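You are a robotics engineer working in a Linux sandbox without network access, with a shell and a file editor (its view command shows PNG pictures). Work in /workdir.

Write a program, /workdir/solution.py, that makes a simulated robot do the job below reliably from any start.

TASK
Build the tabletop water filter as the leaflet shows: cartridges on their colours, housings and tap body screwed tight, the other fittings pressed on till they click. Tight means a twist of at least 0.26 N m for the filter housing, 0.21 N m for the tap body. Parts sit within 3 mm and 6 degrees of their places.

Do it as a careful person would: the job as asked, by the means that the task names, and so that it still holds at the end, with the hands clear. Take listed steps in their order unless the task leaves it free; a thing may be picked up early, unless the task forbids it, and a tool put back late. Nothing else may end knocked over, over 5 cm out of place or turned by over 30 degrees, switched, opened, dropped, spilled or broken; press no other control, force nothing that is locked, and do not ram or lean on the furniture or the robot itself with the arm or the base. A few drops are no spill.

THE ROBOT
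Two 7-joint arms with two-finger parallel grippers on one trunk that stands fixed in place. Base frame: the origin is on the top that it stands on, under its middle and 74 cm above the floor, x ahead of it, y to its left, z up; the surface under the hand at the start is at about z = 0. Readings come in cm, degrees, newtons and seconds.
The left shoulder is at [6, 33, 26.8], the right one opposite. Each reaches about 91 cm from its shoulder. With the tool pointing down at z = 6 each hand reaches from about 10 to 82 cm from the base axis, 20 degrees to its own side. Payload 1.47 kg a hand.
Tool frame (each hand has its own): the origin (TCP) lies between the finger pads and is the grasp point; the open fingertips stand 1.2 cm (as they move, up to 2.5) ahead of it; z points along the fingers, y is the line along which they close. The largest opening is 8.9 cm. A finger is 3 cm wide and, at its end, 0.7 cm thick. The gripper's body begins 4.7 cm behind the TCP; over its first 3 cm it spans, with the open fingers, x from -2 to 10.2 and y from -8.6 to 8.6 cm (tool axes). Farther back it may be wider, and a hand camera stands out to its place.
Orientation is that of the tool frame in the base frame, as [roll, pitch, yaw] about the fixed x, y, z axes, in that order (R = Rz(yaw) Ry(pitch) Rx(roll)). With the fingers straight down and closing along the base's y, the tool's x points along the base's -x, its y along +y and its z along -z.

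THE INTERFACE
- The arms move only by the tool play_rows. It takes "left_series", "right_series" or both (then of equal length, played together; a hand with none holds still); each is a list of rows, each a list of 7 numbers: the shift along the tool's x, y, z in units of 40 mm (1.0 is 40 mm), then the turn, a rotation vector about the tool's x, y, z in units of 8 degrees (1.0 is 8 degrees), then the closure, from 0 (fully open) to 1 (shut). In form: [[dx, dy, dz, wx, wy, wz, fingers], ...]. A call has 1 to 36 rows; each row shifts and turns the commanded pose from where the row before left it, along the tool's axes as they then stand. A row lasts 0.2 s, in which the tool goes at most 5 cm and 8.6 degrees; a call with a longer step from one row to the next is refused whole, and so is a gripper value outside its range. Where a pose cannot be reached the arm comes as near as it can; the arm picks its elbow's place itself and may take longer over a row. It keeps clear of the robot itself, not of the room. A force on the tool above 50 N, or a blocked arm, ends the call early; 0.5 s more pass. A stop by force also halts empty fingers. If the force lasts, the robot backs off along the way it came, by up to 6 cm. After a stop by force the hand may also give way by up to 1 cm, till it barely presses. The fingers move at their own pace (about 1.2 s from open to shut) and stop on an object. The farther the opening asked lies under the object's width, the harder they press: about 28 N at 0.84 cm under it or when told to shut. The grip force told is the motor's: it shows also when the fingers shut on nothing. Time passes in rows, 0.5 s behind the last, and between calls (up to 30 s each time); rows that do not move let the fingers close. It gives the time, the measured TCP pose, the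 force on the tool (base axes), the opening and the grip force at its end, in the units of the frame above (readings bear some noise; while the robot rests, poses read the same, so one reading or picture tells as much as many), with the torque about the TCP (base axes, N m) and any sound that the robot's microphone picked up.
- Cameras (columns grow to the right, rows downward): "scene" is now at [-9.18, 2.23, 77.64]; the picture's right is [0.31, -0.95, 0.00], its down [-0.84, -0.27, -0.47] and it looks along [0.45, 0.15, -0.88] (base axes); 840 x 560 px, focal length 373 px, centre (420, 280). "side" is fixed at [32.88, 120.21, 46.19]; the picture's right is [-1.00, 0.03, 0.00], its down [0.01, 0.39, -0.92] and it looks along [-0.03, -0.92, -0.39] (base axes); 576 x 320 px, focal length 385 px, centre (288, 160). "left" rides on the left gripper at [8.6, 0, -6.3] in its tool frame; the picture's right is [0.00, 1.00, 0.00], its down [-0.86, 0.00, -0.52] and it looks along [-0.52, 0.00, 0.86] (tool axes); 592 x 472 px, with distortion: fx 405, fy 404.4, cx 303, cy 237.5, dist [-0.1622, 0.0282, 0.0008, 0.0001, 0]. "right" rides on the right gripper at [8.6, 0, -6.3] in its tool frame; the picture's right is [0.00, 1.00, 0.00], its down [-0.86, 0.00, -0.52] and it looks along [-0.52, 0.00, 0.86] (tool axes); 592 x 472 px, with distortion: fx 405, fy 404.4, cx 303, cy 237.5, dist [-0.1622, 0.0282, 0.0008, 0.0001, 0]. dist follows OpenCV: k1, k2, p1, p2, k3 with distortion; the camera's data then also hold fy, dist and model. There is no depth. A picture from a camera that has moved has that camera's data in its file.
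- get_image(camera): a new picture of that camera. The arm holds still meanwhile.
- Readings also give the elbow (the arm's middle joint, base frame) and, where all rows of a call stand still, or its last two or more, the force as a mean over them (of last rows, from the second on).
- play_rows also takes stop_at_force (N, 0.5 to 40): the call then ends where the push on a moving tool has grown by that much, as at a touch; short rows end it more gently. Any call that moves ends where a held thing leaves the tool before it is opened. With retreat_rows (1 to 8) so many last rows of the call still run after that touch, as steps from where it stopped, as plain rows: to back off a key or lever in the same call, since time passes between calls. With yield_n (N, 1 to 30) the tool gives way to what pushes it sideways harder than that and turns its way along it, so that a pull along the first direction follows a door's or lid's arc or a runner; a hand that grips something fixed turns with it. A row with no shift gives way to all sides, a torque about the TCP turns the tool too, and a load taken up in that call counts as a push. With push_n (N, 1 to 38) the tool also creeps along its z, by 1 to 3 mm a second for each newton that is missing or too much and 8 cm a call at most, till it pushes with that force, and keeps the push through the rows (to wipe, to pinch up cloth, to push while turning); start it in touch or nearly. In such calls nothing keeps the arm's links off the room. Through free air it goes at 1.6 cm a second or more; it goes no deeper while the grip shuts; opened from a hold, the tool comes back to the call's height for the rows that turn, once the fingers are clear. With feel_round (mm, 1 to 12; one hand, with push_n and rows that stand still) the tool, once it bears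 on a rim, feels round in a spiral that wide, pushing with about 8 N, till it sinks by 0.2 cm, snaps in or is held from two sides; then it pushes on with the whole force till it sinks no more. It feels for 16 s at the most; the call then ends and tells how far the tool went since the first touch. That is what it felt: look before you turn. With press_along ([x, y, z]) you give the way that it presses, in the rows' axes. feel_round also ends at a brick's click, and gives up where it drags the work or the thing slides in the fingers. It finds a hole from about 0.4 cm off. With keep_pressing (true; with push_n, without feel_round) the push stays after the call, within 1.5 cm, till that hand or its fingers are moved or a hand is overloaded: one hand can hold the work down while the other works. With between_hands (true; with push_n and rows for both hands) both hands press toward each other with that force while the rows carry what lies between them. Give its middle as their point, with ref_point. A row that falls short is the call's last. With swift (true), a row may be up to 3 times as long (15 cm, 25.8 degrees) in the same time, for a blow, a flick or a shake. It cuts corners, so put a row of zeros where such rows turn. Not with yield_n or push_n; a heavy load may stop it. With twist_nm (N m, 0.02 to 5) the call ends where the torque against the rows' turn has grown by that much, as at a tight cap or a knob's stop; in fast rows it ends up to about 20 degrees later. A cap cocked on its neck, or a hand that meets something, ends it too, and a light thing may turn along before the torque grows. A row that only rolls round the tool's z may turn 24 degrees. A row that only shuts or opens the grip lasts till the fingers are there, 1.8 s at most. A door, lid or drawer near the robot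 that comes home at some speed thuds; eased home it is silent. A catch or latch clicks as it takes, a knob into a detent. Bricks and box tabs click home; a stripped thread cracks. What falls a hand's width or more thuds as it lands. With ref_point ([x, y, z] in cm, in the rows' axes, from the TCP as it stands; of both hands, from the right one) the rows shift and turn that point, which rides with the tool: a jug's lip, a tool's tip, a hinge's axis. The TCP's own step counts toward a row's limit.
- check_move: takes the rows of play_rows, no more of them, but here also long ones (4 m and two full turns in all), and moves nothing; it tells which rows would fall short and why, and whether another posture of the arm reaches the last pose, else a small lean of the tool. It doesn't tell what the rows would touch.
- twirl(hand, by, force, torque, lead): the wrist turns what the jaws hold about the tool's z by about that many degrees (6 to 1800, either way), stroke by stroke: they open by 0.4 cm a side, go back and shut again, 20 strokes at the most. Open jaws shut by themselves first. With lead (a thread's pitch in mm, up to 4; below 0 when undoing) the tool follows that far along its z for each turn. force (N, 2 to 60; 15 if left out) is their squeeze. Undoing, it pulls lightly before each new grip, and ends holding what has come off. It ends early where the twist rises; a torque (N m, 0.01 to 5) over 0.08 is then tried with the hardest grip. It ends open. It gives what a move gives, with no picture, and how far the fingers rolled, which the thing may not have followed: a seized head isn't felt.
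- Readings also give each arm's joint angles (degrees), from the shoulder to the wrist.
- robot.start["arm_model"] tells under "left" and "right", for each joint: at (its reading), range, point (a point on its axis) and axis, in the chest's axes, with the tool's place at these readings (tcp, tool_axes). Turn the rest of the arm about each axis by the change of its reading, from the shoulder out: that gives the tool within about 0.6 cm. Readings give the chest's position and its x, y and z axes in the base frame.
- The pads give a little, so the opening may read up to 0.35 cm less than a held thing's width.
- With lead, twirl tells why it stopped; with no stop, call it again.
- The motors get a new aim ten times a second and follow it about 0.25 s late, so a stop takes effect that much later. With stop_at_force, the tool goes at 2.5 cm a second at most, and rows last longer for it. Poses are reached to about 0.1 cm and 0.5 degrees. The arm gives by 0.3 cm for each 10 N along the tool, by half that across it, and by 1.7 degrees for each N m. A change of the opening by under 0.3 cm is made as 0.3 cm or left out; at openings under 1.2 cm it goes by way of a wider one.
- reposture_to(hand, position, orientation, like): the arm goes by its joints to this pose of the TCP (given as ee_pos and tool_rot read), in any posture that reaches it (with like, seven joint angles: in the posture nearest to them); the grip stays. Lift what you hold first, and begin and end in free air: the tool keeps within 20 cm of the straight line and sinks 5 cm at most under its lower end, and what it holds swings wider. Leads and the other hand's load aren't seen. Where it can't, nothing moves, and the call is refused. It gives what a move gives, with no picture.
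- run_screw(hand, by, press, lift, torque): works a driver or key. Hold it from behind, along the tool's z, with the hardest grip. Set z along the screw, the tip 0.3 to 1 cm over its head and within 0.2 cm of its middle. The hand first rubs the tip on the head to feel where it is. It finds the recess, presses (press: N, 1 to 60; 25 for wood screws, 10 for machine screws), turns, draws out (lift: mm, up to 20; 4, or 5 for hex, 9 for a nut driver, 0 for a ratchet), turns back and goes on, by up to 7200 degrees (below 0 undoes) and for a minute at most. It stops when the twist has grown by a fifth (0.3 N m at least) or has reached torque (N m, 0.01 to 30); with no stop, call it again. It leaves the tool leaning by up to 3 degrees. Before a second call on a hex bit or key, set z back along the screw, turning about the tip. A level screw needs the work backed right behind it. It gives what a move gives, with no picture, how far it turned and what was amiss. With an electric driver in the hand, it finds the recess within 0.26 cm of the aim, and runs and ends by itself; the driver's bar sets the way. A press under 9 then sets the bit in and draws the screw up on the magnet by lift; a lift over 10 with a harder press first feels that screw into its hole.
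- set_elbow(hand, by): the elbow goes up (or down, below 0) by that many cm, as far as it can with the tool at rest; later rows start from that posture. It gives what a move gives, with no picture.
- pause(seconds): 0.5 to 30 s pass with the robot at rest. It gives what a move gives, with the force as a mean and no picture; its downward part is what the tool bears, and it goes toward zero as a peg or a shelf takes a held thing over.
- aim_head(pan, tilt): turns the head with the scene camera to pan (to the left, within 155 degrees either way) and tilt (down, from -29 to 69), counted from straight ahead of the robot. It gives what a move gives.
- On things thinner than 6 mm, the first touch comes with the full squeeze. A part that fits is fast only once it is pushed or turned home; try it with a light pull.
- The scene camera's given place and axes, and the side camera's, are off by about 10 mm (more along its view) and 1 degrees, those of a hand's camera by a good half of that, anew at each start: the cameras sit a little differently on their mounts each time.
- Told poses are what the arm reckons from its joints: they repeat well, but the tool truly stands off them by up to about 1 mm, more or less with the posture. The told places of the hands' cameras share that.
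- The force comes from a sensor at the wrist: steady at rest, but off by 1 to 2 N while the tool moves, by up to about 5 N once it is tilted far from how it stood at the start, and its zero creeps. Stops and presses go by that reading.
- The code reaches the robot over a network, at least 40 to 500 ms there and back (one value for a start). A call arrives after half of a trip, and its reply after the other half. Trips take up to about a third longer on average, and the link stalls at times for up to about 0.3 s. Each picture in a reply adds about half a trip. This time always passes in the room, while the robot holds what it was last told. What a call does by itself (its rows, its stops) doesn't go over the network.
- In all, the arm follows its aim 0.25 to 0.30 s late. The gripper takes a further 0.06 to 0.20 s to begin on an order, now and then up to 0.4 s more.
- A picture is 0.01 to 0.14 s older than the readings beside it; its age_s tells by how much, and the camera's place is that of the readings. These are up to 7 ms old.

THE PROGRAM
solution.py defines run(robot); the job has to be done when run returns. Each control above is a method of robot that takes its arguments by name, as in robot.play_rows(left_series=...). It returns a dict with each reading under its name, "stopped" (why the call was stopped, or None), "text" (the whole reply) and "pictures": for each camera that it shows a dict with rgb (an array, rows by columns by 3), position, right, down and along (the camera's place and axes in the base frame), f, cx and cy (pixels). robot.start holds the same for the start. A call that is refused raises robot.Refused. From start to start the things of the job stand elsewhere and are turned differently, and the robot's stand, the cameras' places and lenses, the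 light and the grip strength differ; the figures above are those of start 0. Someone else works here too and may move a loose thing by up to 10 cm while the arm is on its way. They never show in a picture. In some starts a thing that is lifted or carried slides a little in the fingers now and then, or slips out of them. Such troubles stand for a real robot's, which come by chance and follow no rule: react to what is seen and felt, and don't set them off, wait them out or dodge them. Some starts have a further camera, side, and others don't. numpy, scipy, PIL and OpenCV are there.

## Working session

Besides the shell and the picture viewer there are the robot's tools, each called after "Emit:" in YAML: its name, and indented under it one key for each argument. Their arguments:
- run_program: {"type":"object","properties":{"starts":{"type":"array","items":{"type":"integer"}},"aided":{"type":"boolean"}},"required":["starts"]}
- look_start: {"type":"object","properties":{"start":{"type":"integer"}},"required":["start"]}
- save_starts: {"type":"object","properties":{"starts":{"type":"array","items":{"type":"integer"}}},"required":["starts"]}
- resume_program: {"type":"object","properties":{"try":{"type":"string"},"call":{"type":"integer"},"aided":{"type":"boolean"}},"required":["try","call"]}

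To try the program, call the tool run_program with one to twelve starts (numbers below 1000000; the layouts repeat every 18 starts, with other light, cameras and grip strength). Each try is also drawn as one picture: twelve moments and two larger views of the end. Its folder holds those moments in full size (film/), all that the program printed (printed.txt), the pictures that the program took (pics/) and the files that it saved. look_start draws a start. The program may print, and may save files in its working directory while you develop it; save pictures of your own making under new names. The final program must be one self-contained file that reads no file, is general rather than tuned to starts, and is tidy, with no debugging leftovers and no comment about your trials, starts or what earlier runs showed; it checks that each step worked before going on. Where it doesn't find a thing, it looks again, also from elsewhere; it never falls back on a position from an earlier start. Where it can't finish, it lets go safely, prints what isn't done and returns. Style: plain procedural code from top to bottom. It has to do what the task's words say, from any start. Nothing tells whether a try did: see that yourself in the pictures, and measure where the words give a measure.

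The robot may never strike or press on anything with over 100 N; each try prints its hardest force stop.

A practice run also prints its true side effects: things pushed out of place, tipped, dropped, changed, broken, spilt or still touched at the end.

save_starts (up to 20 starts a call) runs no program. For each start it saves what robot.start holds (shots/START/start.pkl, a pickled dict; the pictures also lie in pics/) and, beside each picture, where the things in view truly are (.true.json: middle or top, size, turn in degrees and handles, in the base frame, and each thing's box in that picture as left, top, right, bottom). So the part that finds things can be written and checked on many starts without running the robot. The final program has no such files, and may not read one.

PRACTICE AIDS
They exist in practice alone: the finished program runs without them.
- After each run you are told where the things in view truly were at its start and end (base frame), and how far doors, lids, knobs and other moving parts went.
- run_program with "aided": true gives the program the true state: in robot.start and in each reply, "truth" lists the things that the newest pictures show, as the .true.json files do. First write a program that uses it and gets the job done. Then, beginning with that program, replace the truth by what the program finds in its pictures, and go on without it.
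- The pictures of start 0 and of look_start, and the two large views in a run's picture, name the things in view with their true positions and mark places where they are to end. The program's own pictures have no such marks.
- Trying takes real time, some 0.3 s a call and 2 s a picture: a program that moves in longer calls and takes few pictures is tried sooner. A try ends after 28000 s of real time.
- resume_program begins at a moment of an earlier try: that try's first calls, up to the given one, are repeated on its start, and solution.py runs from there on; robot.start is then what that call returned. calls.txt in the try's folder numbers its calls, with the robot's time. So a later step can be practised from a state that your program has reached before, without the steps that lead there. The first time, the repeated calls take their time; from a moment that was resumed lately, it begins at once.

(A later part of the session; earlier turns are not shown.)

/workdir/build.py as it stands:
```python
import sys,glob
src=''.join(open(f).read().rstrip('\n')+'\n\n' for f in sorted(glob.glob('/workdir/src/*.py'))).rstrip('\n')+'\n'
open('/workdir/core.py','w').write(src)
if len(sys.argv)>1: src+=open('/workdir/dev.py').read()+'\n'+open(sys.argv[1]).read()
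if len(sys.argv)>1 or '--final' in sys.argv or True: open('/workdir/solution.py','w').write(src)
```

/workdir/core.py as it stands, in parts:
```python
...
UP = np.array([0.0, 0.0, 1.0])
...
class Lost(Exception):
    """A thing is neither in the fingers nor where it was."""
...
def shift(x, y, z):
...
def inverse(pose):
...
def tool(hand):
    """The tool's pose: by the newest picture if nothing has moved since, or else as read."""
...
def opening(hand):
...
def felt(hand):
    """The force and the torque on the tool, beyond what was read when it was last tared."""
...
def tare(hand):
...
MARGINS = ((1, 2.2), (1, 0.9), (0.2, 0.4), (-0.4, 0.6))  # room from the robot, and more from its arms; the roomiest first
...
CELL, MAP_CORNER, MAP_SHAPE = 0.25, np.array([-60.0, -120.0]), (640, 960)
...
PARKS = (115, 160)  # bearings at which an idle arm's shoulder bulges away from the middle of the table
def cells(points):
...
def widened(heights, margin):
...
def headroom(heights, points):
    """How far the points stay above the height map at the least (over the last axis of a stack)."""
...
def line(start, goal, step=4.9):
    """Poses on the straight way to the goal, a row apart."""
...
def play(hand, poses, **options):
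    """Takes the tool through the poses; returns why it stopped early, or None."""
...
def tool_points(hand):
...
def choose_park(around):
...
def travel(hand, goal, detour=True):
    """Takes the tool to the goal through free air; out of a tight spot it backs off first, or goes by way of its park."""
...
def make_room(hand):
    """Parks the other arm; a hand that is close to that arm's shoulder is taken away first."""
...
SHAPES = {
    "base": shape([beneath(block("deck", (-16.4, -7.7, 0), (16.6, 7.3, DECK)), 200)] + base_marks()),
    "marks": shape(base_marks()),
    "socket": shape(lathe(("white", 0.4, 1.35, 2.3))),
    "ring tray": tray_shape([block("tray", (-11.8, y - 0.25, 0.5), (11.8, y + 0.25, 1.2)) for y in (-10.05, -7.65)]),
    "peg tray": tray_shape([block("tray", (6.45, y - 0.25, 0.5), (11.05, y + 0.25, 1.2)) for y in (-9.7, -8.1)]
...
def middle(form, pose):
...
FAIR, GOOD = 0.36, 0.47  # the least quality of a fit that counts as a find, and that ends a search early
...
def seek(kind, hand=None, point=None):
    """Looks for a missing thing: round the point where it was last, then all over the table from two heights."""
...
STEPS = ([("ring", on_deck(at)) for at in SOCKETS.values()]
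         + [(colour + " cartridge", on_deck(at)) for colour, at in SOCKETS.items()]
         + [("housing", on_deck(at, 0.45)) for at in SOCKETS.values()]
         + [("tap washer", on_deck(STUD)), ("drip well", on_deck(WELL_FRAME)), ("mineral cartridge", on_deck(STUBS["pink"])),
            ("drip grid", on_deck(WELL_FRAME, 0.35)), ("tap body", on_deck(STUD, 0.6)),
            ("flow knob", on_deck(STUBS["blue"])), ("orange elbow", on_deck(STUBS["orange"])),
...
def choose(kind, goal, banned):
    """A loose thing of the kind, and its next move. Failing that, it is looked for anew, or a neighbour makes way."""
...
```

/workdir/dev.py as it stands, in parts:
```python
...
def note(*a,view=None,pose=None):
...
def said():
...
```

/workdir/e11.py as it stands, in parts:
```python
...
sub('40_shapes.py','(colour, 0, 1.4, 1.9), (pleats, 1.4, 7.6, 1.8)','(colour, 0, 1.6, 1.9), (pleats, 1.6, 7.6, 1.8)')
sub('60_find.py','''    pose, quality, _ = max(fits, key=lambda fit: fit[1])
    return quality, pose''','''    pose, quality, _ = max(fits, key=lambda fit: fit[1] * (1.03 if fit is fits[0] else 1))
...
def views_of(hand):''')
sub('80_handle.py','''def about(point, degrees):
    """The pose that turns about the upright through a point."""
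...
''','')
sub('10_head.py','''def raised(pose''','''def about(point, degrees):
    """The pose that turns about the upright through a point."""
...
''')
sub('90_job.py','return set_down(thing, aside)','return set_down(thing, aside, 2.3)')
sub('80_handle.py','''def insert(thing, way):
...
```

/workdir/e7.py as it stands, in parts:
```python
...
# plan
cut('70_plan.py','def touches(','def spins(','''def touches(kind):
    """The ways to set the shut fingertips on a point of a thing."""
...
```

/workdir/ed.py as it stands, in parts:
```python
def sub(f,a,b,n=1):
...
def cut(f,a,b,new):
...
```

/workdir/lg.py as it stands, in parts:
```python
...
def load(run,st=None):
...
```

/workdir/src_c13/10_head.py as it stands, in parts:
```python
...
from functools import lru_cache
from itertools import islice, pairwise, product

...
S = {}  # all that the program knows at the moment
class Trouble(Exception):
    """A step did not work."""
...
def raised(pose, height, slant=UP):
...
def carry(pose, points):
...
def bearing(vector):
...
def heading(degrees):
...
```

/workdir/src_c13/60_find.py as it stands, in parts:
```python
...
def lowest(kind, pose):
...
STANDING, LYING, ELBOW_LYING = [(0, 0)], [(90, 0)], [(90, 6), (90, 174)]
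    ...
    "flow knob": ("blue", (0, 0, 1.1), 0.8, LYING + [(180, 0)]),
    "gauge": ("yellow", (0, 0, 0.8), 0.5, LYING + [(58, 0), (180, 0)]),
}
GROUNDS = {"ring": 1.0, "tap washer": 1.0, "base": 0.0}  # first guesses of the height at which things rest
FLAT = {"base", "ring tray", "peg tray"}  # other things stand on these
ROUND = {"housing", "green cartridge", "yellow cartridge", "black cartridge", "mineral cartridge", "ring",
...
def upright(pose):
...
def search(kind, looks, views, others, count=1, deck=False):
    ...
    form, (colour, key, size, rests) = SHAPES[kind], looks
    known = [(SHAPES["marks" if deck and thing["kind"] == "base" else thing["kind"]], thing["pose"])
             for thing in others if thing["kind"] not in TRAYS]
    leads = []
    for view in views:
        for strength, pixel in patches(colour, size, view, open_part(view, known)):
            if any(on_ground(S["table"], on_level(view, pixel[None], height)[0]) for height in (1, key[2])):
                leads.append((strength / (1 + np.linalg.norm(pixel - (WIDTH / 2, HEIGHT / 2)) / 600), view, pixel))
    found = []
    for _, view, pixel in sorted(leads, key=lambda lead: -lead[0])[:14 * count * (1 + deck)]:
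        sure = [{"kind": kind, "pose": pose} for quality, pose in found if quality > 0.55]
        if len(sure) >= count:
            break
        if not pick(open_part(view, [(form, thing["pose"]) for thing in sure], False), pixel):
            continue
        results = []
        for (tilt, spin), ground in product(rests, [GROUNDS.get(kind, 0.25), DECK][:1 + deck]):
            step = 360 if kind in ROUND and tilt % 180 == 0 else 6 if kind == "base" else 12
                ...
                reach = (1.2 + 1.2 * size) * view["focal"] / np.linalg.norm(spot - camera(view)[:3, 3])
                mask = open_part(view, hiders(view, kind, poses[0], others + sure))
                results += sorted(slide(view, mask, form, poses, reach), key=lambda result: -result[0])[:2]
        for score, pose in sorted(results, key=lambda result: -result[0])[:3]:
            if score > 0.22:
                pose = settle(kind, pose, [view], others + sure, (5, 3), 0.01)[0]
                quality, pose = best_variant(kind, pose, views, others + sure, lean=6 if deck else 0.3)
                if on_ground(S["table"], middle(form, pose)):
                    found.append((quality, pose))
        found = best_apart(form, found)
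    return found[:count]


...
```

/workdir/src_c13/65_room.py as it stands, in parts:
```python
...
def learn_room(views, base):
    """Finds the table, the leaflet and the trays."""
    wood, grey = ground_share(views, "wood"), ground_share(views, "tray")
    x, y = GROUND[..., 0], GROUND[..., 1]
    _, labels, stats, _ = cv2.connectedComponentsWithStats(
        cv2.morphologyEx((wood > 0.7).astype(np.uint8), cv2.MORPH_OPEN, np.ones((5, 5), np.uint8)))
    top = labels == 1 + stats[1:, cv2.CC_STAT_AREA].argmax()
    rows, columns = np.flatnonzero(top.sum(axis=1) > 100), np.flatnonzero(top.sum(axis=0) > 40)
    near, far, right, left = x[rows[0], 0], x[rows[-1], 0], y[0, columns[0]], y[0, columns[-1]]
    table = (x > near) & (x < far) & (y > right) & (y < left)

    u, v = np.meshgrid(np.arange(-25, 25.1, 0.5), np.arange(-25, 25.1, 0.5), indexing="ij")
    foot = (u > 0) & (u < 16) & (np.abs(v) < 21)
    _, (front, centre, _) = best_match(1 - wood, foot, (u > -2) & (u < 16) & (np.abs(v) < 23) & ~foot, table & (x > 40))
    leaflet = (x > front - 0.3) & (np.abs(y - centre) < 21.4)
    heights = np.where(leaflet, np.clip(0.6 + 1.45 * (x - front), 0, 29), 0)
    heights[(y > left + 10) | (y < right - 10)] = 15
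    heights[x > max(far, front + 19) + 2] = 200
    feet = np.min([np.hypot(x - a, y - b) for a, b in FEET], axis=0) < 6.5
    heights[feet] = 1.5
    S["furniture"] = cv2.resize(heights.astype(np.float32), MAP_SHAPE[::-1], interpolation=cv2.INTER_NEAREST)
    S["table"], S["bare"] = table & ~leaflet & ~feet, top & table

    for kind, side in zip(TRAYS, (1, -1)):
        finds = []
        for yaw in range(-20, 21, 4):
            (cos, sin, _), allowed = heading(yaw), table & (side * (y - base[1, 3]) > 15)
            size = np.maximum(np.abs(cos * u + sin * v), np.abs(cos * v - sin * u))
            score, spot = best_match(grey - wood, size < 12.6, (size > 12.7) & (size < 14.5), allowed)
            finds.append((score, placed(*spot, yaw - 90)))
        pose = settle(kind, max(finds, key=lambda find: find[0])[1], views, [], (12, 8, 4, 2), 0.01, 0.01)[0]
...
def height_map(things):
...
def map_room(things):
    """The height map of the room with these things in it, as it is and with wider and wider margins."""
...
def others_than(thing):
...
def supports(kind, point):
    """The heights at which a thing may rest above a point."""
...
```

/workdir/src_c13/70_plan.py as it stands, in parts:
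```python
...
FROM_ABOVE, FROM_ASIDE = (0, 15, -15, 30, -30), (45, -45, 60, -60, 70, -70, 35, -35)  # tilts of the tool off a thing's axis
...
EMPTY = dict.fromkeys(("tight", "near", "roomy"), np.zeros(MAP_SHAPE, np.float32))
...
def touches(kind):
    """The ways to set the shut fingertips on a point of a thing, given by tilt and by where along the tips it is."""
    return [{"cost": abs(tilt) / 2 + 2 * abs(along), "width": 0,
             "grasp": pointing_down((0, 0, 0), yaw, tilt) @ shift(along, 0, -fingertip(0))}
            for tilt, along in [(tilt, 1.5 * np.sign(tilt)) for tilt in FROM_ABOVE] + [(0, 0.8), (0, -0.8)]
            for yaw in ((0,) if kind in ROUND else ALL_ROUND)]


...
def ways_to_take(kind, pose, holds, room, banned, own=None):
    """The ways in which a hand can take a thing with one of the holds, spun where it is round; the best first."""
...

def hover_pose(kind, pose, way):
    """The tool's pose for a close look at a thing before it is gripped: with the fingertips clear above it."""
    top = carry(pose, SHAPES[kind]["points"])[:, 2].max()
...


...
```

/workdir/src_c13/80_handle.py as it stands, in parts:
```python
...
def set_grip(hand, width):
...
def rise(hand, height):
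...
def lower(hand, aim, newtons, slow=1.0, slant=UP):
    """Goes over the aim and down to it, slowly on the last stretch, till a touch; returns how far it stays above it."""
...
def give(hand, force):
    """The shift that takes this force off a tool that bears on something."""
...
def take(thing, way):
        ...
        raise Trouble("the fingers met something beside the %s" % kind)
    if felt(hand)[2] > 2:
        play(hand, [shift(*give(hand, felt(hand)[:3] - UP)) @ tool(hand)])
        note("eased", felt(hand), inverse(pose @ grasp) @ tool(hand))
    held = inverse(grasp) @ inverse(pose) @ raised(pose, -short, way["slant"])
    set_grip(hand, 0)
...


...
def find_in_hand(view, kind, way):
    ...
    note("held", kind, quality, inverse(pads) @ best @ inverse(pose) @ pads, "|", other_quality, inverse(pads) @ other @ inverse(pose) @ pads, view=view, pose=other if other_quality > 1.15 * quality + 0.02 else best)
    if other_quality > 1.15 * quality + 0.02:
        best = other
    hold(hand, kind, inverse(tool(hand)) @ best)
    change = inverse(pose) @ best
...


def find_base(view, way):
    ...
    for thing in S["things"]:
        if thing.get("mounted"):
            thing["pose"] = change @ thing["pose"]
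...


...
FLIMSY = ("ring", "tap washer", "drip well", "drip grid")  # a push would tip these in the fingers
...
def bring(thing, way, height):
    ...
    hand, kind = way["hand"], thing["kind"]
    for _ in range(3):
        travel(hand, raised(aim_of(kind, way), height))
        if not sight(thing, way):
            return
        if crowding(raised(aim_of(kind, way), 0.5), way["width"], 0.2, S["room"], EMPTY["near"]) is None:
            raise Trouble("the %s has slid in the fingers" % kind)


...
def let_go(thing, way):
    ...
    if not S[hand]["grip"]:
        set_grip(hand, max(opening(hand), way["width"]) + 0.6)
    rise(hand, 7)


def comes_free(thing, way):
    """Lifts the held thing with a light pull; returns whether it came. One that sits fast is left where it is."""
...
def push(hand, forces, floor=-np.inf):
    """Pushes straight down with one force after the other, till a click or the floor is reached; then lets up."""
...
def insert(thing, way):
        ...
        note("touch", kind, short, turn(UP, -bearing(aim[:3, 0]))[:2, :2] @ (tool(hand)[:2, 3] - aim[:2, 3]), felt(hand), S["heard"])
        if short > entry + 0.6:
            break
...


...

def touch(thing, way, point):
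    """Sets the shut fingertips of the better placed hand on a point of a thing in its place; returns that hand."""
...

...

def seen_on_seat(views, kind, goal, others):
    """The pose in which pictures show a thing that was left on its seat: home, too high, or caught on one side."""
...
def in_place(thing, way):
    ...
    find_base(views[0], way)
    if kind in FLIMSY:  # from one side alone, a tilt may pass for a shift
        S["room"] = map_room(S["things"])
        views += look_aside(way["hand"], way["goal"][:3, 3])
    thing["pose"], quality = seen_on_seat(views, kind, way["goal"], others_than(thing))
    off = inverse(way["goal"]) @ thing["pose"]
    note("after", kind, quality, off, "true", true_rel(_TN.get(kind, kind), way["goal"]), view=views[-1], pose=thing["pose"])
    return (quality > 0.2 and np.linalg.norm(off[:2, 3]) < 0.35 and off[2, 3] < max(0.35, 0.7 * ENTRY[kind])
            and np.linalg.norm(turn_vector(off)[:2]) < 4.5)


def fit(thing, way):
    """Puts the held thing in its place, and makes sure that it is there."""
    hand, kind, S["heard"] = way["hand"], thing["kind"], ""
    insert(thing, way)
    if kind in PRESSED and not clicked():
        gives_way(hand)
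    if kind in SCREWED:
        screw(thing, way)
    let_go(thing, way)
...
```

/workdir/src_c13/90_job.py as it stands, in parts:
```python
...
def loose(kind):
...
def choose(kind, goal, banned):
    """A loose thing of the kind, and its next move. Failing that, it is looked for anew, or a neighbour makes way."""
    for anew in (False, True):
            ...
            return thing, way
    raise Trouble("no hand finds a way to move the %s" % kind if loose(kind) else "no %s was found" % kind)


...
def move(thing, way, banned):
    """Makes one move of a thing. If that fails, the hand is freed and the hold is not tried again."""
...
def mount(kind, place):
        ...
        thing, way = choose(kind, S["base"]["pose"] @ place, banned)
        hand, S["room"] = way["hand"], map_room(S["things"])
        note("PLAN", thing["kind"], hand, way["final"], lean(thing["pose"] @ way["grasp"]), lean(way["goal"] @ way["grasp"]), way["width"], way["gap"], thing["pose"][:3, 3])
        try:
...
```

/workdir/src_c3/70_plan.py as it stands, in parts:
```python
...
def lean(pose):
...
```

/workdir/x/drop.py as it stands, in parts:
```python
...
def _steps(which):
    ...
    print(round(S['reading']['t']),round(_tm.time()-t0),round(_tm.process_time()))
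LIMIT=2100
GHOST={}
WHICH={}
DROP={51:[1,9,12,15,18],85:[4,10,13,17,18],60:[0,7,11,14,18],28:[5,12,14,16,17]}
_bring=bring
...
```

View /workdir/v/a.jpg

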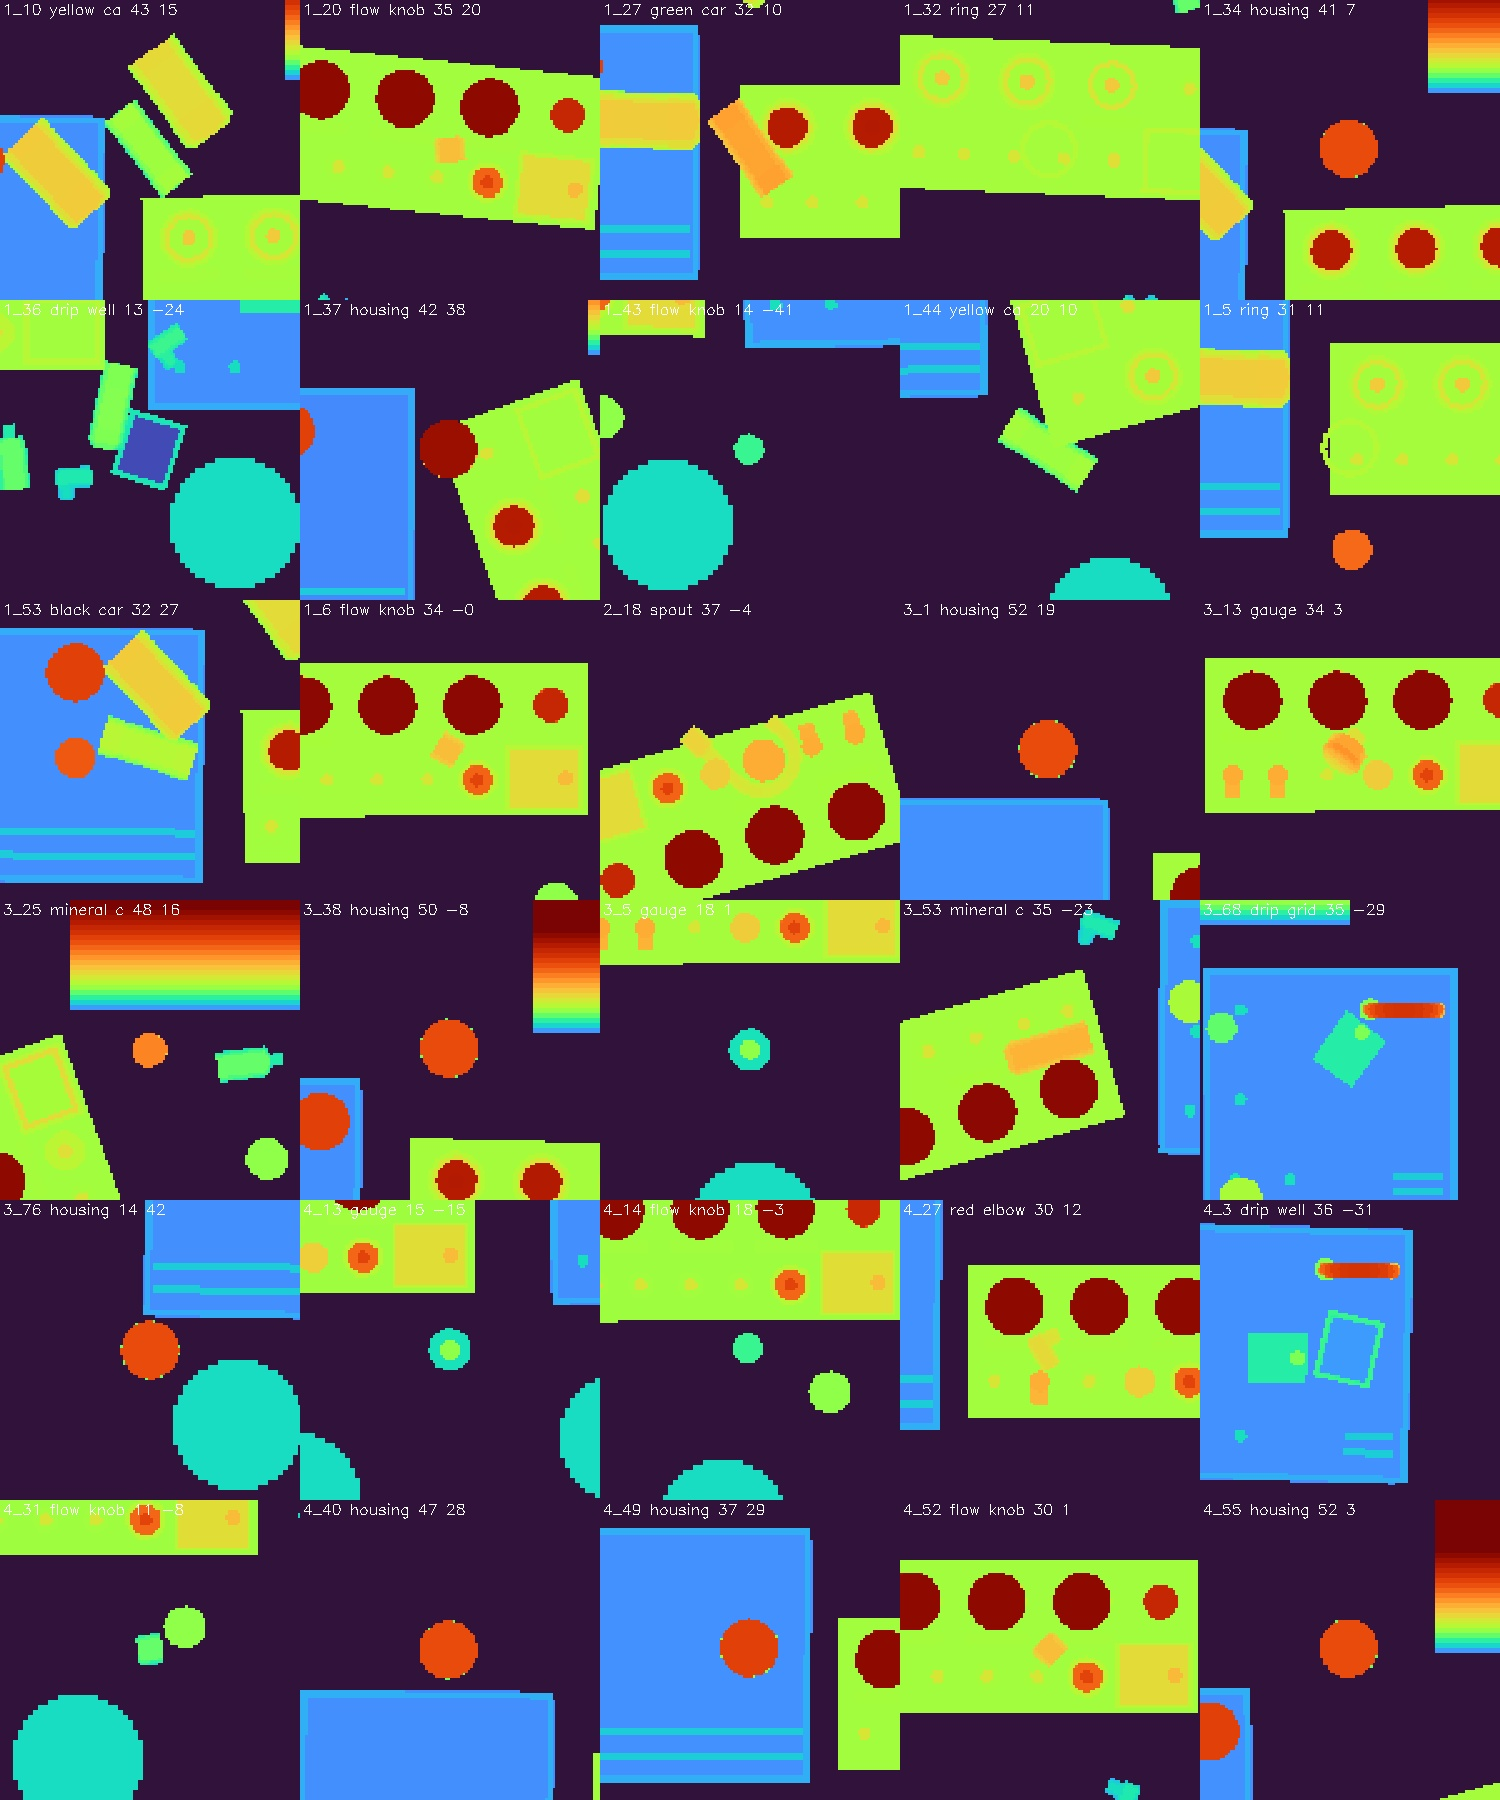

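```bash
cd /workdir; (timeout 3000 python3 t69.py 'w/fall_[34]_*.pkl' > /tmp/t69.out 2>&1 &) ; cat ed.py
```

```text
def sub(f,a,b,n=1):
    f='/workdir/src/'+f; s=open(f).read(); assert s.count(a)>=1,(f,a[:60]); assert n==0 or s.count(a)==n,(f,a[:60],s.count(a)); open(f,'w').write(s.replace(a,b))
def cut(f,a,b,new):
    f='/workdir/src/'+f; s=open(f).read(); i=s.index(a); j=s.index(b,i) if b else len(s); open(f,'w').write(s[:i]+new+s[j:])
```

```bash
cd /workdir; cat > e1.py <<'EOF'
from ed import *
# 1 spout
sub('80_handle.py','''        set_grip(hand, max(opening(hand), way["width"]) + 0.6)
    rise(hand, 7)
''','''        set_grip(hand, max(opening(hand), way["width"]) + 0.6)
    if thing["kind"] == "spout" and upright(thing["pose"]):  # a finger may stand under its arch
        play(hand, line(tool(hand), tool(hand) @ shift(0, 0, -4), 1), stop_at_force=8)
    rise(hand, 7)
''')
sub('80_handle.py','''    if kind in FLIMSY:  # from one side alone, a tilt may pass for a shift''','''    if kind in FLIMSY + ("spout",):  # from one side alone, a tilt may pass for a shift''')
sub('80_handle.py','''    return (quality > 0.2 and np.linalg''','''    if kind == "spout" and quality < FAIR:
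        raise Lost("the spout is not on the tap")
    return (quality > 0.2 and np.linalg''')
# 2 slides
sub('80_handle.py','''    if other_quality > 1.15 * quality + 0.02:
        best = other
''','''    lifted = (other @ inverse(pose) @ pads - pads)[2, 3] > 0.3  # things slide down, hardly ever up
    if other_quality > (2 if lifted and kind != "ring" else 1.15) * quality + 0.02:
        best = other
''')
sub('80_handle.py','if short > entry + 0.6:','if short > entry + 0.9:')
# 4 elbows
sub('60_find.py','''    "gauge": ("yellow", (0, 0, 0.8), 0.5, LYING + [(58, 0), (180, 0)]),
''','''    "gauge": ("yellow", (0, 0, 0.8), 0.5, LYING + [(58, 0), (180, 0)]),
    "red elbow": ("red", (0, 0, 1), 0.7, [(180, 0)]),
    "orange elbow": ("orange", (0, 0, 1), 0.7, [(180, 0)]),
''')
# 5 ease
sub('80_handle.py','''    if felt(hand)[2] > 2:
        play(hand, [shift(*give(hand, felt(hand)[:3] - UP)) @ tool(hand)])
        note("eased", felt(hand), inverse(pose @ grasp) @ tool(hand))
''','''    for _ in range(3):
        if felt(hand)[2] > 1.5:
            play(hand, [shift(*give(hand, felt(hand)[:3] - 0.3 * UP)) @ tool(hand)])
            note("eased", felt(hand), inverse(pose @ grasp) @ tool(hand))
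''')
EOF
python3 e1.py; . ./cl.sh; grep -hE '^[0-9]+ [0-9]+ (down ring|eased|grip ring)' runs/017_start51/notes.txt runs/017_start28/notes.txt runs/016_start35/notes.txt | cut -c1-140 | head -40; grep -hE '^[0-9]+ [0-9]+ (held|touch|after|felt|push|TROUBLE|set) ?(spout|.*spout)' runs/017_start51/notes.txt runs/017_start85/notes.txt | cut -c1-200
```

```text
51 104 down ring -0.07 [-0.02 0.03 0.06 -0.01 0.38 -0.28] None
52 104 eased [-0.10 -1.10 3.00 -0.07 0.04 0.02] [-0.02 0.03 0.06 -0.01 0.38 -0.28]
53 106 grip ring 0.33 25.6
73 142 down ring -0.08 [0 0.03 0.09 0.04 0.09 -0.15] None
74 143 eased [-0.10 -0.80 2.50 -0.06 0.07 0.01] [0 0.03 0.09 0.04 0.09 -0.15]
75 145 grip ring 0.40 25.7
91 181 down ring -0.06 [0 0.15 0.07 -0.02 0.10 0.18] None
92 182 grip ring 0.35 25.2
116 222 down ring -0.10 [0.03 0.01 0.10 0.07 0.06 -0.16] None
117 222 eased [0.20 0.10 1.10 -0.01 0.02 0] [0.04 0.02 0.10 0.07 0.06 -0.06]
118 224 grip ring 0.79 28.2
48 108 down ring -0.09 [-0.07 0.09 0.07 -0.06 -0.25 0.20] stopped in row 11 (left hand): the force on the tool changed by as much as was ask
49 110 grip ring 0.40 25.6
63 142 down ring -0.12 [0.06 -0.02 0.12 0 -0.03 -0.01] None
64 143 eased [0 0.40 1.10 -0.05 0.01 0] [0.05 0 0.12 -0.10 -0.03 0.09]
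65 145 grip ring 0.84 27.4
76 165 down ring -0.14 [0.08 0.02 0.14 -0.06 0.02 0.21] None
77 166 eased [-0.90 -1.40 2.40 0.01 -0.08 -0.03] [0.08 0.02 0.14 -0.06 0.02 0.21]
78 167 grip ring 0.80 27.8
94 197 down ring -0.26 [-0.04 0.08 0.26 -0.06 0.20 0.01] None
95 199 grip ring 0.60 27.9
51 109 down ring -0.21 [-0.12 0.06 0.19 0.13 0.13 -0.24] None
52 110 grip ring 0.36 25.3
61 127 down ring -0.15 [-0.13 0.04 0.10 -0.07 -0.17 -0.12] None
62 128 grip ring 0.32 25.0
79 160 down ring -0.06 [-0.11 -0.07 0.01 -0.55 0.03 0.25] stopped in row 11 (left hand): the force on the tool changed by as much as was ask
80 161 grip ring 0.36 24.8
813 1584 held spout 0.27 [0.05 0.01 0 0.10 -0.73 0.87] | 0.40 [0.15 -0.03 -0.18 -0.96 -5.54 -1.12]
815 1585 held spout 0.41 [0.01 -0.03 -0.01 -0.11 0.87 0.98] | 0.44 [-0.05 -0.02 0 -1.18 1.59 2.12]
816 1588 touch spout 1.49 [-0.01 -0.09] [-0.20 -0.20 1.20 0.01 0.01 -0.02] 
819 1591 felt spout 1.49 [0.02 -0.05] 
822 1594 felt spout 1.47 [0.11 0.05] 
824 1598 touch spout 0.18 [-0.18 0.07] [-0.40 -0.60 0.80 0.06 0.05 -0.03] 
840 1613 after spout 0.54 [-0.03 0.17 0.16 0.20 0.38 -0.21] true None
840 1613 TROUBLE the spout does not sit right right joints allow a turn about the tool's z of: [360.0, -20.0]
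851 1636 held spout 0.64 [0.04 -0.01 -0.01 0 -0.16 -0.04] | 0.77 [0.21 -0.01 -0.53 -0.11 0.14 0.05]
853 1638 held spout 0.76 [0 0 -0.01 0.04 -0.01 0.08] | 0.77 [0.05 0 -0.07 0.10 -0.23 0.24]
854 1640 touch spout 1.97 [-0.06 -0.02] [-0.30 -0.20 1.10 0.01 -0.02 0.01] 
854 1640 TROUBLE the spout does not go onto its seat right joints allow a turn about the tool's z of: [260.0, -200.0] / stopped in row 6 (right hand): the force on the tool changed by as much as was a
858 1646 held spout 0.30 [-0.02 -0.01 0.01 0.06 0.07 -0.48] | 0.41 [-0.12 -0.01 1.49 -0.30 -5.20 -1.91]
860 1647 held spout 0.36 [0 0 0 -0.14 -0.04 -0.13] | 0.36 [-0.02 0.01 0.37 -0.07 -7.90 0.04]
861 1651 set spout -0.74
893 1721 held spout 0.43 [-0.09 0.04 -0.06 0.37 -0.09 -1.59] | 0.53 [0.15 0.06 -0.24 -0.25 -0.68 -2.46]
894 1724 touch spout 1.37 [0.03 -0.01] [0.20 -0.10 -0.10 0.01 -0.01 0.01] 
897 1728 felt spout 0.27 [0.16 0.06] 
905 1736 after spout 0.25 [0.06 0.01 -0.07 -0.43 0.09 -0.57] true None
696 1541 held spout 0.53 [-0.03 -0.07 -0.05 0.09 0.29 -0.38] | 0.56 [-0.08 -0.06 -0.09 0.24 1.82 -0.62]
697 1544 touch spout 1.37 [0.06 -0.01] [-0.20 0.20 0.40 0.01 -0.03 0.01] 
700 1549 felt spout 0.36 [0.13 0.06] 
708 1558 after spout 0.36 [-0.11 0.02 0.56 -2.29 -0.71 -3.59] true None
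```

```bash
cd /workdir; ls runs/017_start51 | grep -v state | head -20; head -c 1500 runs/017_start51/calls.txt; echo; sed -n '60,64p' runs/017_start51/calls.txt | cut -c1-400; ls runs/017_start51/pics | wc -l;  ls runs/017_start51/pics | head -8; cat runs/017_start51/pics/$(ls runs/017_start51/pics | grep json | sed -n 12p) | head -c 900; df -h /workdir | tail -1; cat /tmp/t69.out
```

```text
calls.txt
film
film.png
log.pkl
notes.txt
o
pics
printed.txt
solution.py
1 2.1 s reposture_to
2 4.1 s reposture_to
3 6.2 s reposture_to
4 6.3 s get_image
5 9.9 s reposture_to
6 10.0 s get_image
7 12.1 s reposture_to
8 12.1 s get_image
9 14.9 s reposture_to
10 15.0 s get_image
11 17.1 s reposture_to
12 17.1 s get_image
13 19.9 s reposture_to
14 22.6 s reposture_to
15 24.6 s reposture_to
16 24.6 s get_image
17 27.4 s reposture_to
18 27.5 s get_image
19 29.6 s reposture_to
20 29.7 s get_image
21 34.9 s reposture_to
22 37.6 s reposture_to
23 37.7 s get_image
24 41.6 s play_rows
25 41.7 s get_image
26 44.8 s reposture_to
27 44.9 s get_image
28 47.8 s reposture_to
29 50.5 s reposture_to
30 50.6 s get_image
31 53.7 s reposture_to
32 56.5 s reposture_to
33 58.4 s reposture_to
34 61.0 s reposture_to
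35 61.1 s get_image
36 65.8 s play_rows
37 65.9 s get_image
38 69.8 s play_rows
39 69.8 s get_image
40 73.5 s reposture_to
41 75.5 s reposture_to
42 75.6 s get_image
43 77.3 s reposture_to
44 79.8 s reposture_to
45 92.3 s reposture_to
46 94.3 s reposture_to
47 96.2 s reposture_to
48 98.2 s reposture_to
49 100.5 s play_rows
50 100.5 s get_image
51 103.5 s play_rows
52 104.3 s play_rows
53 105.7 s play_rows
54 109.6 s play_rows
55 109.8 s get_image
56 112.1 s play_rows
57 113.7 s play_rows
58 114.8 s play_rows
59 114.9 s get_image
60 118.3 s play_rows
61 118.3 s get_image
62 123.1 s play_rows
63 124.0 s play_rows
64 127.4 s play_rows
65 128.5 s play_rows
66 129.7 s play_rows
67 130.9 s play_rows
68 130.9 s get_image
69 134.5 s play_rows
70 134.6 s get_image
71 13
60 118.3 s play_rows
61 118.3 s get_image
62 123.1 s play_rows
63 124.0 s play_rows
64 127.4 s play_rows
372
000_left.json
000_left.png
000_right.json
000_right.png
000_scene.json
000_scene.png
000_side.json
000_side.png
{"position": [32.61, -70.95, 48.66], "right": [-0.8171, -0.5764, 0.0], "down": [-0.561, 0.7953, 0.2298], "along": [-0.1325, 0.1878, -0.9732], "f": 405.0, "cx": 303.0, "cy": 237.5, "fy": 404.4, "dist": [-0.1622, 0.0282, 0.0008, 0.0001, 0], "model": "radial", "age_s": 0.039}/dev/vda        252G  7.2G   74G   9% /
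w/fall_3_1.pkl housing hou:l60/30 hou:l30/60 hou:l0/0 4s
w/fall_3_13.pkl gauge FAIL 21s
w/fall_3_25.pkl mineral cartridge min:r60/30 min:l20/70 min:l0/0 7s
w/fall_3_38.pkl housing hou:l60/30 hou:r45/45 hou:l0/0 3s
w/fall_3_5.pkl gauge gau:r35/55 gau:l48/45 gau:l15/15 8s
```

```bash
cd /workdir; cat > e2.py <<'EOF'
from ed import *
sub('65_room.py','''    S["table"], S["bare"] = table & ~leaflet & ~feet, top & table
''','''    S["table"], S["bare"] = (widened(np.float32(table), 1.5) > 0) & ~leaflet & ~feet, top & table
''')
sub('60_find.py','''                    found.append((quality, pose))
''','''                    sunk = np.mean(heights[cells(carry(pose, form["points"]))] > lowest(kind, pose) + 1)
                    found.append((quality * (0.7 if deck and sunk > 0.2 else 1), pose))
''')
sub('60_find.py','''    found = []
    for _, view, pixel in sorted(leads''','''    found, heights = [], height_map(others)
    for _, view, pixel in sorted(leads''')
cut('80_handle.py','def touch(thing, way, point):','def seen_on_seat','''def touch(kind, point):
    """Sets the shut fingertips of the better placed hand on a point of a thing; returns that hand."""
    S["deadline"] = np.inf
    for S["margin"], around in product(MARGINS, PARKS):
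        choose_park(around)
        for way in ways_to_take(kind, shift(*point), touches(kind), S["room"], [], EMPTY["near"]):
            hand = S["busy"] = way["hand"]
            aim, S[hand]["grip"] = shift(*point) @ way["grasp"], 0
            make_room(hand)
            travel(hand, raised(aim, 2.5, way["slant"]))
            set_grip(hand, 0)
            tare(hand)
            lower(hand, raised(aim, -0.4), 4, 1.8, way["slant"])
            note("bear", kind, hand, tool(hand)[2, 3] - aim[2, 3], lean(aim), felt(hand))
            return hand
    raise Trouble("no fingertip gets at the %s" % kind)


def press_home(thing, way):
    """Presses on the top of a fitting with the fingertips, harder than a grip can."""
    top = way["goal"][:3, 3] + SHAPES[thing["kind"]]["points"][:, 2].max() * UP
    hand = way["hand"] = touch(thing["kind"], top)
    push(hand, (12, 22, 30, 36), top[2] - 1.5)
    rise(hand, 7)


def wipe_down(thing, way):
    """Wipes outward the side on which a ring has caught on its socket, so that it drops."""
    high_side = heading(bearing(-thing["pose"][:3, 2]))
    hand = way["hand"] = touch("ring", way["goal"][:3, 3] + 2.5 * high_side + 1.5 * UP)
    play(hand, [raised(tool(hand), -0.4)] * 2)
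    note("wipe", felt(hand))
    play(hand, [shift(*(0.45 * high_side)) @ tool(hand)] * 3)
    rise(hand, 7)


def drag(thing):
    """Drags a thing that no hand can take toward more room, with the fingertips on its top."""
    kind, points = thing["kind"], carry(thing["pose"], SHAPES[thing["kind"]]["points"])
    S["room"] = map_room(others_than(thing))
    way = way_to_room(points, S["room"]["exact"])
    hand = touch(kind, points[points[:, 2] > points[:, 2].max() - 0.15].mean(axis=0))
    poses = line(tool(hand), shift(*way) @ tool(hand), 0.4)
    play(hand, list(takewhile(lambda pose: headroom(S["room"]["tight"], carry(pose, tool_points(hand))) > 0, poses)),
         stop_at_force=10)
    note("dragged", kind, way, felt(hand), S["reading"]["stopped"])
    rise(hand, 7)
    raise Lost("the %s has been dragged" % kind)


''')
sub('10_head.py','import islice, pairwise, product','import islice, pairwise, product, takewhile')
sub('70_plan.py','''def hover_pose(''','''def way_to_room(points, heights):
    """The shift, of up to 6 cm past nothing else, that takes a thing's points farthest from all that is tall."""
    table = cv2.resize(np.float32(S["table"]), MAP_SHAPE[::-1])
    crowd = cv2.GaussianBlur(np.maximum(np.minimum(heights, 12), 12 - 12 * table), (0, 0), 3.5 / CELL)
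    floor = min(headroom(heights, points), 0) - 0.3
    shifts = [step for angle in range(0, 360, 15)
              for step in takewhile(lambda step: headroom(heights, points + step) > floor,
                                    np.outer(np.arange(1, 6.1, 0.5), heading(angle)))]
    if not shifts:
        raise Trouble("a part is hemmed in")
    return min(shifts, key=lambda step: crowd[cells(points.mean(axis=0) + step)])


def hover_pose(''')
sub('90_job.py','''    raise Trouble("no hand finds a way to move the %s" % kind if loose(kind) else "no %s was found" % kind)
''','''    if not loose(kind):
        raise Trouble("no %s was found" % kind)
    return loose(kind)[0], None
''')
sub('90_job.py','''    """A loose thing of the kind, and its next move. Failing that, it is looked for anew, or a neighbour makes way."""''',
'''    """A loose thing of the kind and its next move, if need be after a new search; or a neighbour's; or no move."""''')
cut('90_job.py','''        hand, S["room"] = way["hand"], map_room(S["things"])
''','''        if thing.get("mounted"):''','''        S["room"] = map_room(S["things"])
        note("PLAN", thing["kind"], way["hand"], way["final"], lean(thing["pose"] @ way["grasp"]), lean(way["goal"] @ way["grasp"]), way["width"], way["gap"], thing["pose"][:3, 3]) if way else note("NO PLAN", thing["kind"], thing["pose"])
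        try:
            if way:
                move(thing, way, banned)
            else:
                drag(thing)
        except Moved as trouble:
            note("MOVED", trouble)
            continue
        except Lost as trouble:
            note("LOST", trouble, said())
            hand = S["busy"]
            last = thing["pose"] if S[hand]["load"] is None else tool(hand) @ S[hand]["held"]
            S["things"], S[hand]["load"] = others_than(thing), None
            seek(thing["kind"], hand, middle(SHAPES[thing["kind"]], last))
''')
EOF
python3 e2.py; python3 build.py; cat /tmp/t69.out
```

```text
w/fall_3_1.pkl housing hou:l60/30 hou:l30/60 hou:l0/0 4s
w/fall_3_13.pkl gauge FAIL 21s
w/fall_3_25.pkl mineral cartridge min:r60/30 min:l20/70 min:l0/0 7s
w/fall_3_38.pkl housing hou:l60/30 hou:r45/45 hou:l0/0 3s
w/fall_3_5.pkl gauge gau:r35/55 gau:l48/45 gau:l15/15 8s
w/fall_3_53.pkl mineral cartridge FAIL 23s
```

```bash
cd /workdir; pkill -f t69.py; cat > e3.py <<'EOF'
from ed import *
sub('65_room.py','''    table = (x > near) & (x < far) & (y > right) & (y < left)
''','''    beyond = np.max([near - x, x - far, right - y, y - left], axis=0)
    table = beyond < 0
''')
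sub('65_room.py','(widened(np.float32(table), 1.5) > 0) & ~leaflet','(beyond < 3) & ~leaflet')
EOF
python3 e3.py; python3 build.py; cat > t75.py <<'EOF'
from t10 import *
import glob
for f in sorted(glob.glob(sys.argv[1]))[int(sys.argv[2])::2]:
    s,k=pickle.load(open(f,'rb')); S.clear(); S.update(s); kind,loc=STEPS[k]; goal=S['base']['pose']@loc
    t=[t for t in S['things'] if t['kind']==kind and not t.get('mounted')][0]; line=f[7:-4]+' '+kind[:8]; t0=time.process_time()
    core.seek=lambda kind:S['things'].append(t0_); t0_=t; S['things']=[o for o in S['things'] if o is t or o['kind']!=kind or o.get('mounted')]
    for j in range(6):
        t,w=choose(kind,goal,[])
        if not w:
            P=carry(t['pose'],SHAPES[kind]['points']); room=map_room(others_than(t)); S['deadline']=1e9
            try: d=way_to_room(P,room['exact'])
            except Trouble: line+=' HEMMED'; break
            top=P[P[:,2]>P[:,2].max()-.15].mean(0); ww=None
            for S['margin'],a in product(MARGINS,PARKS):
                choose_park(a); ww=next(ways_to_take(kind,shift(*top),touches(kind),room,[],EMPTY['near']),None)
                if ww: break
            if not ww: line+=' NOTOUCH'; break
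            line+=' drag%s/%.0f'%((inverse(S['base']['pose'])[:3,:3]@d)[:2].round(1),lean(ww['grasp']))
            t['pose']=shift(*d)@t['pose']; c=middle(SHAPES[kind],t['pose']); t['pose']=raised(t['pose'],supports(kind,c)[0]-lowest(kind,t['pose'])); continue
        line+=' '+t['kind'][:3]+':'+w['hand'][0]+'%.0f/%.0f'%(lean(t['pose']@w['grasp']),lean(w['goal']@w['grasp'])); t['pose']=w['goal']
        if w['final']: break
    else: line+=' LOOP'
    print(line,'%.0fs'%(time.process_time()-t0),flush=True)
EOF
(timeout 560 python3 t75.py 'w/fall_*.pkl' 0 > /tmp/a0 2>&1 &); timeout 560 python3 t75.py 'w/fall_*.pkl' 1 > /tmp/a1 2>&1; cat /tmp/a0 /tmp/a1
```

```text
1_10 yellow c hou:r52/45 yel:l45/45 yel:l0/0 25s
1_27 green ca gre:r31/30 gre:r20/70 gre:r0/0 7s
1_34 housing hou:l60/30 hou:l56/35 hou:l0/0 3s
1_37 housing drag[5.9 1. ]/0 drag[ 5.6 -2.1]/0 drag[ 1.9 -2.3]/0 drag[-0.3 -0.9]/0 drag[0.3 0.9]/0 drag[-0.3 -0.9]/0 LOOP 135s
1_44 yellow c yel:r48/45 yel:l36/60 yel:r0/0 11s
1_53 black ca hou:l22/70 bla:l20/70 bla:r0/0 22s
2_18 spout HEMMED 40s
3_13 gauge drag[1.  0.3]/0 drag[-0.9 -0.5]/0 gau:r31/35 gau:l15/15 46s
3_38 housing hou:l60/30 hou:r45/45 hou:l0/0 3s
3_53 mineral  drag[-4.4 -1.1]/0 min:r0/0 min:l20/70 min:l0/0 30s
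3_76 housing hou:l45/45 hou:l20/70 hou:l0/0 4s
1_20 flow kno drag[-4.2 -1.6]/30 drag[ 2.1 -5.6]/0 drag[ 0.6 -6. ]/15 flo:r0/0 flo:r55/35 flo:r30/30 27s
1_32 ring rin:l15/15 1s
1_36 drip wel ora:l21/21 red:l45/45 drag[0.4 1.4]/15 drag[-0.5 -0.9]/15 drag[0.3 1. ]/15 drag[-0.3 -1. ]/15 LOOP 141s
1_43 flow kno flo:r35/55 flo:l55/35 flo:l30/30 3s
1_5 ring rin:l0/0 1s
1_6 flow kno NOTOUCH 10s
3_1 housing hou:l60/30 hou:l30/60 hou:l0/0 3s
3_25 mineral  min:r60/30 min:l20/70 min:l0/0 7s
3_5 gauge gau:r35/55 gau:l48/45 gau:l15/15 8s
3_68 drip gri drag[-3.  -5.2]/0 dri:r0/0 91s
4_13 gauge gau:r35/55 gau:l30/60 gau:l0/0 7s
4_27 red elbo NOTOUCH 10s
4_31 flow kno gau:l0/0 flo:l0/0 flo:r55/35 flo:l30/30 15s
4_49 housing hou:l60/30 hou:r30/60 hou:r0/0 4s
4_55 housing hou:l60/30 hou:r30/60 hou:r0/0 3s
```

```bash
cd /workdir; cat > e4.py <<'EOF'
from ed import *
sub('70_plan.py','for tilt in FROM_ABOVE] + [(0, 0.8)','for tilt in FROM_ABOVE + (45, 55)] + [(0, 0.8)')
EOF
python3 e4.py; python3 build.py; mkdir -p /tmp/f; rm -f /tmp/f/*; for n in 1_6 4_27 4_52 4_14; do cp w/fall_$n.pkl /tmp/f/$n.pkl; done;  (timeout 300 python3 t75.py '/tmp/f/*.pkl' 0 > /tmp/a0 2>&1 &); timeout 300 python3 t75.py '/tmp/f/*.pkl' 1 > /tmp/a1 2>&1; sleep 20; cat /tmp/a0 /tmp/a1; cat x/full.py | tail -5
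```

```text
1_6 flow kno drag[-3.  -5.2]/55 flo:l20/0 flo:l56/35 flo:l30/30 14s
4_3 drip wel dri:l15/15 dri:r0/0 31s
4_40 housing hou:r60/30 hou:l30/60 hou:r0/0 6s
4_52 flow kno drag[-5.8 -1.6]/0 flo:r50/0 flo:r56/35 flo:l30/30 12s
4_14 flow kno flo:r35/55 flo:l56/35 flo:l30/30 11s
4_52 flow kno drag[-5.8 -1.6]/0 flo:r50/0 flo:r56/35 flo:l30/30 12s
    _steps(WHICH.get(_ST,range(len(STEPS))))
    print(round(S['reading']['t']),round(_tm.time()-t0),round(_tm.process_time()))
LIMIT=1700
GHOST={}
WHICH={}
```

```bash
cd /workdir; cat > x/t18.py <<'EOF'
exec(open('/dev/null').read()) if False else None
EOF
python3 - <<'EOF'
s=open('/workdir/x/drop.py').read()
s=s.replace("LIMIT=2100","LIMIT=700").replace("GHOST={}","GHOST={}").replace("WHICH={}","WHICH={51:[9,13,18],85:[9,13,18],3:[],26:[]}")
s=s.replace("DROP={51:[1,9,12,15,18],85:[4,10,13,17,18],60:[0,7,11,14,18],28:[5,12,14,16,17]}","DROP={51:[18],85:[18]}\nDRAG={3:['orange elbow','flow knob','gauge','yellow cartridge','drip well','mineral cartridge','tap body'],26:['red elbow','flow knob','gauge','green cartridge','drip grid','housing','tap washer']}")
s=s.replace("    _steps(WHICH","""    for kind in DRAG.get(_ST,[]):
        t=loose(kind)[0]; c=middle(SHAPES[kind],t['pose']); S['searches']=0
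        try: drag(t)
        except Lost:
            S['things']=others_than(t); seek(kind,S['busy'],c)
            note('result',kind,t['pose'][2,2],[(middle(SHAPES[kind],u['pose'])-c,u['pose'][2,2]) for u in loose(kind)])
        except Trouble as e: note('ERROR',kind,e)
    _steps(WHICH""")
open('/workdir/x/t18.py','w').write(s)
EOF
python3 build.py x/t18.py; python3 -c "import ast;ast.parse(open('solution.py').read())"; timeout 280 python3 t22.py 13 | tail -3; python3 build.py x/t18.py
```

```text
13  rin22 rin19 rin20 yel20 bla20 gre17 hou58 hou33 hou54 tap17 dri22 min39 dri18 tap16 flo35 ora86 red81 gau34 spo28 total 648 calls 286 swings 78
```

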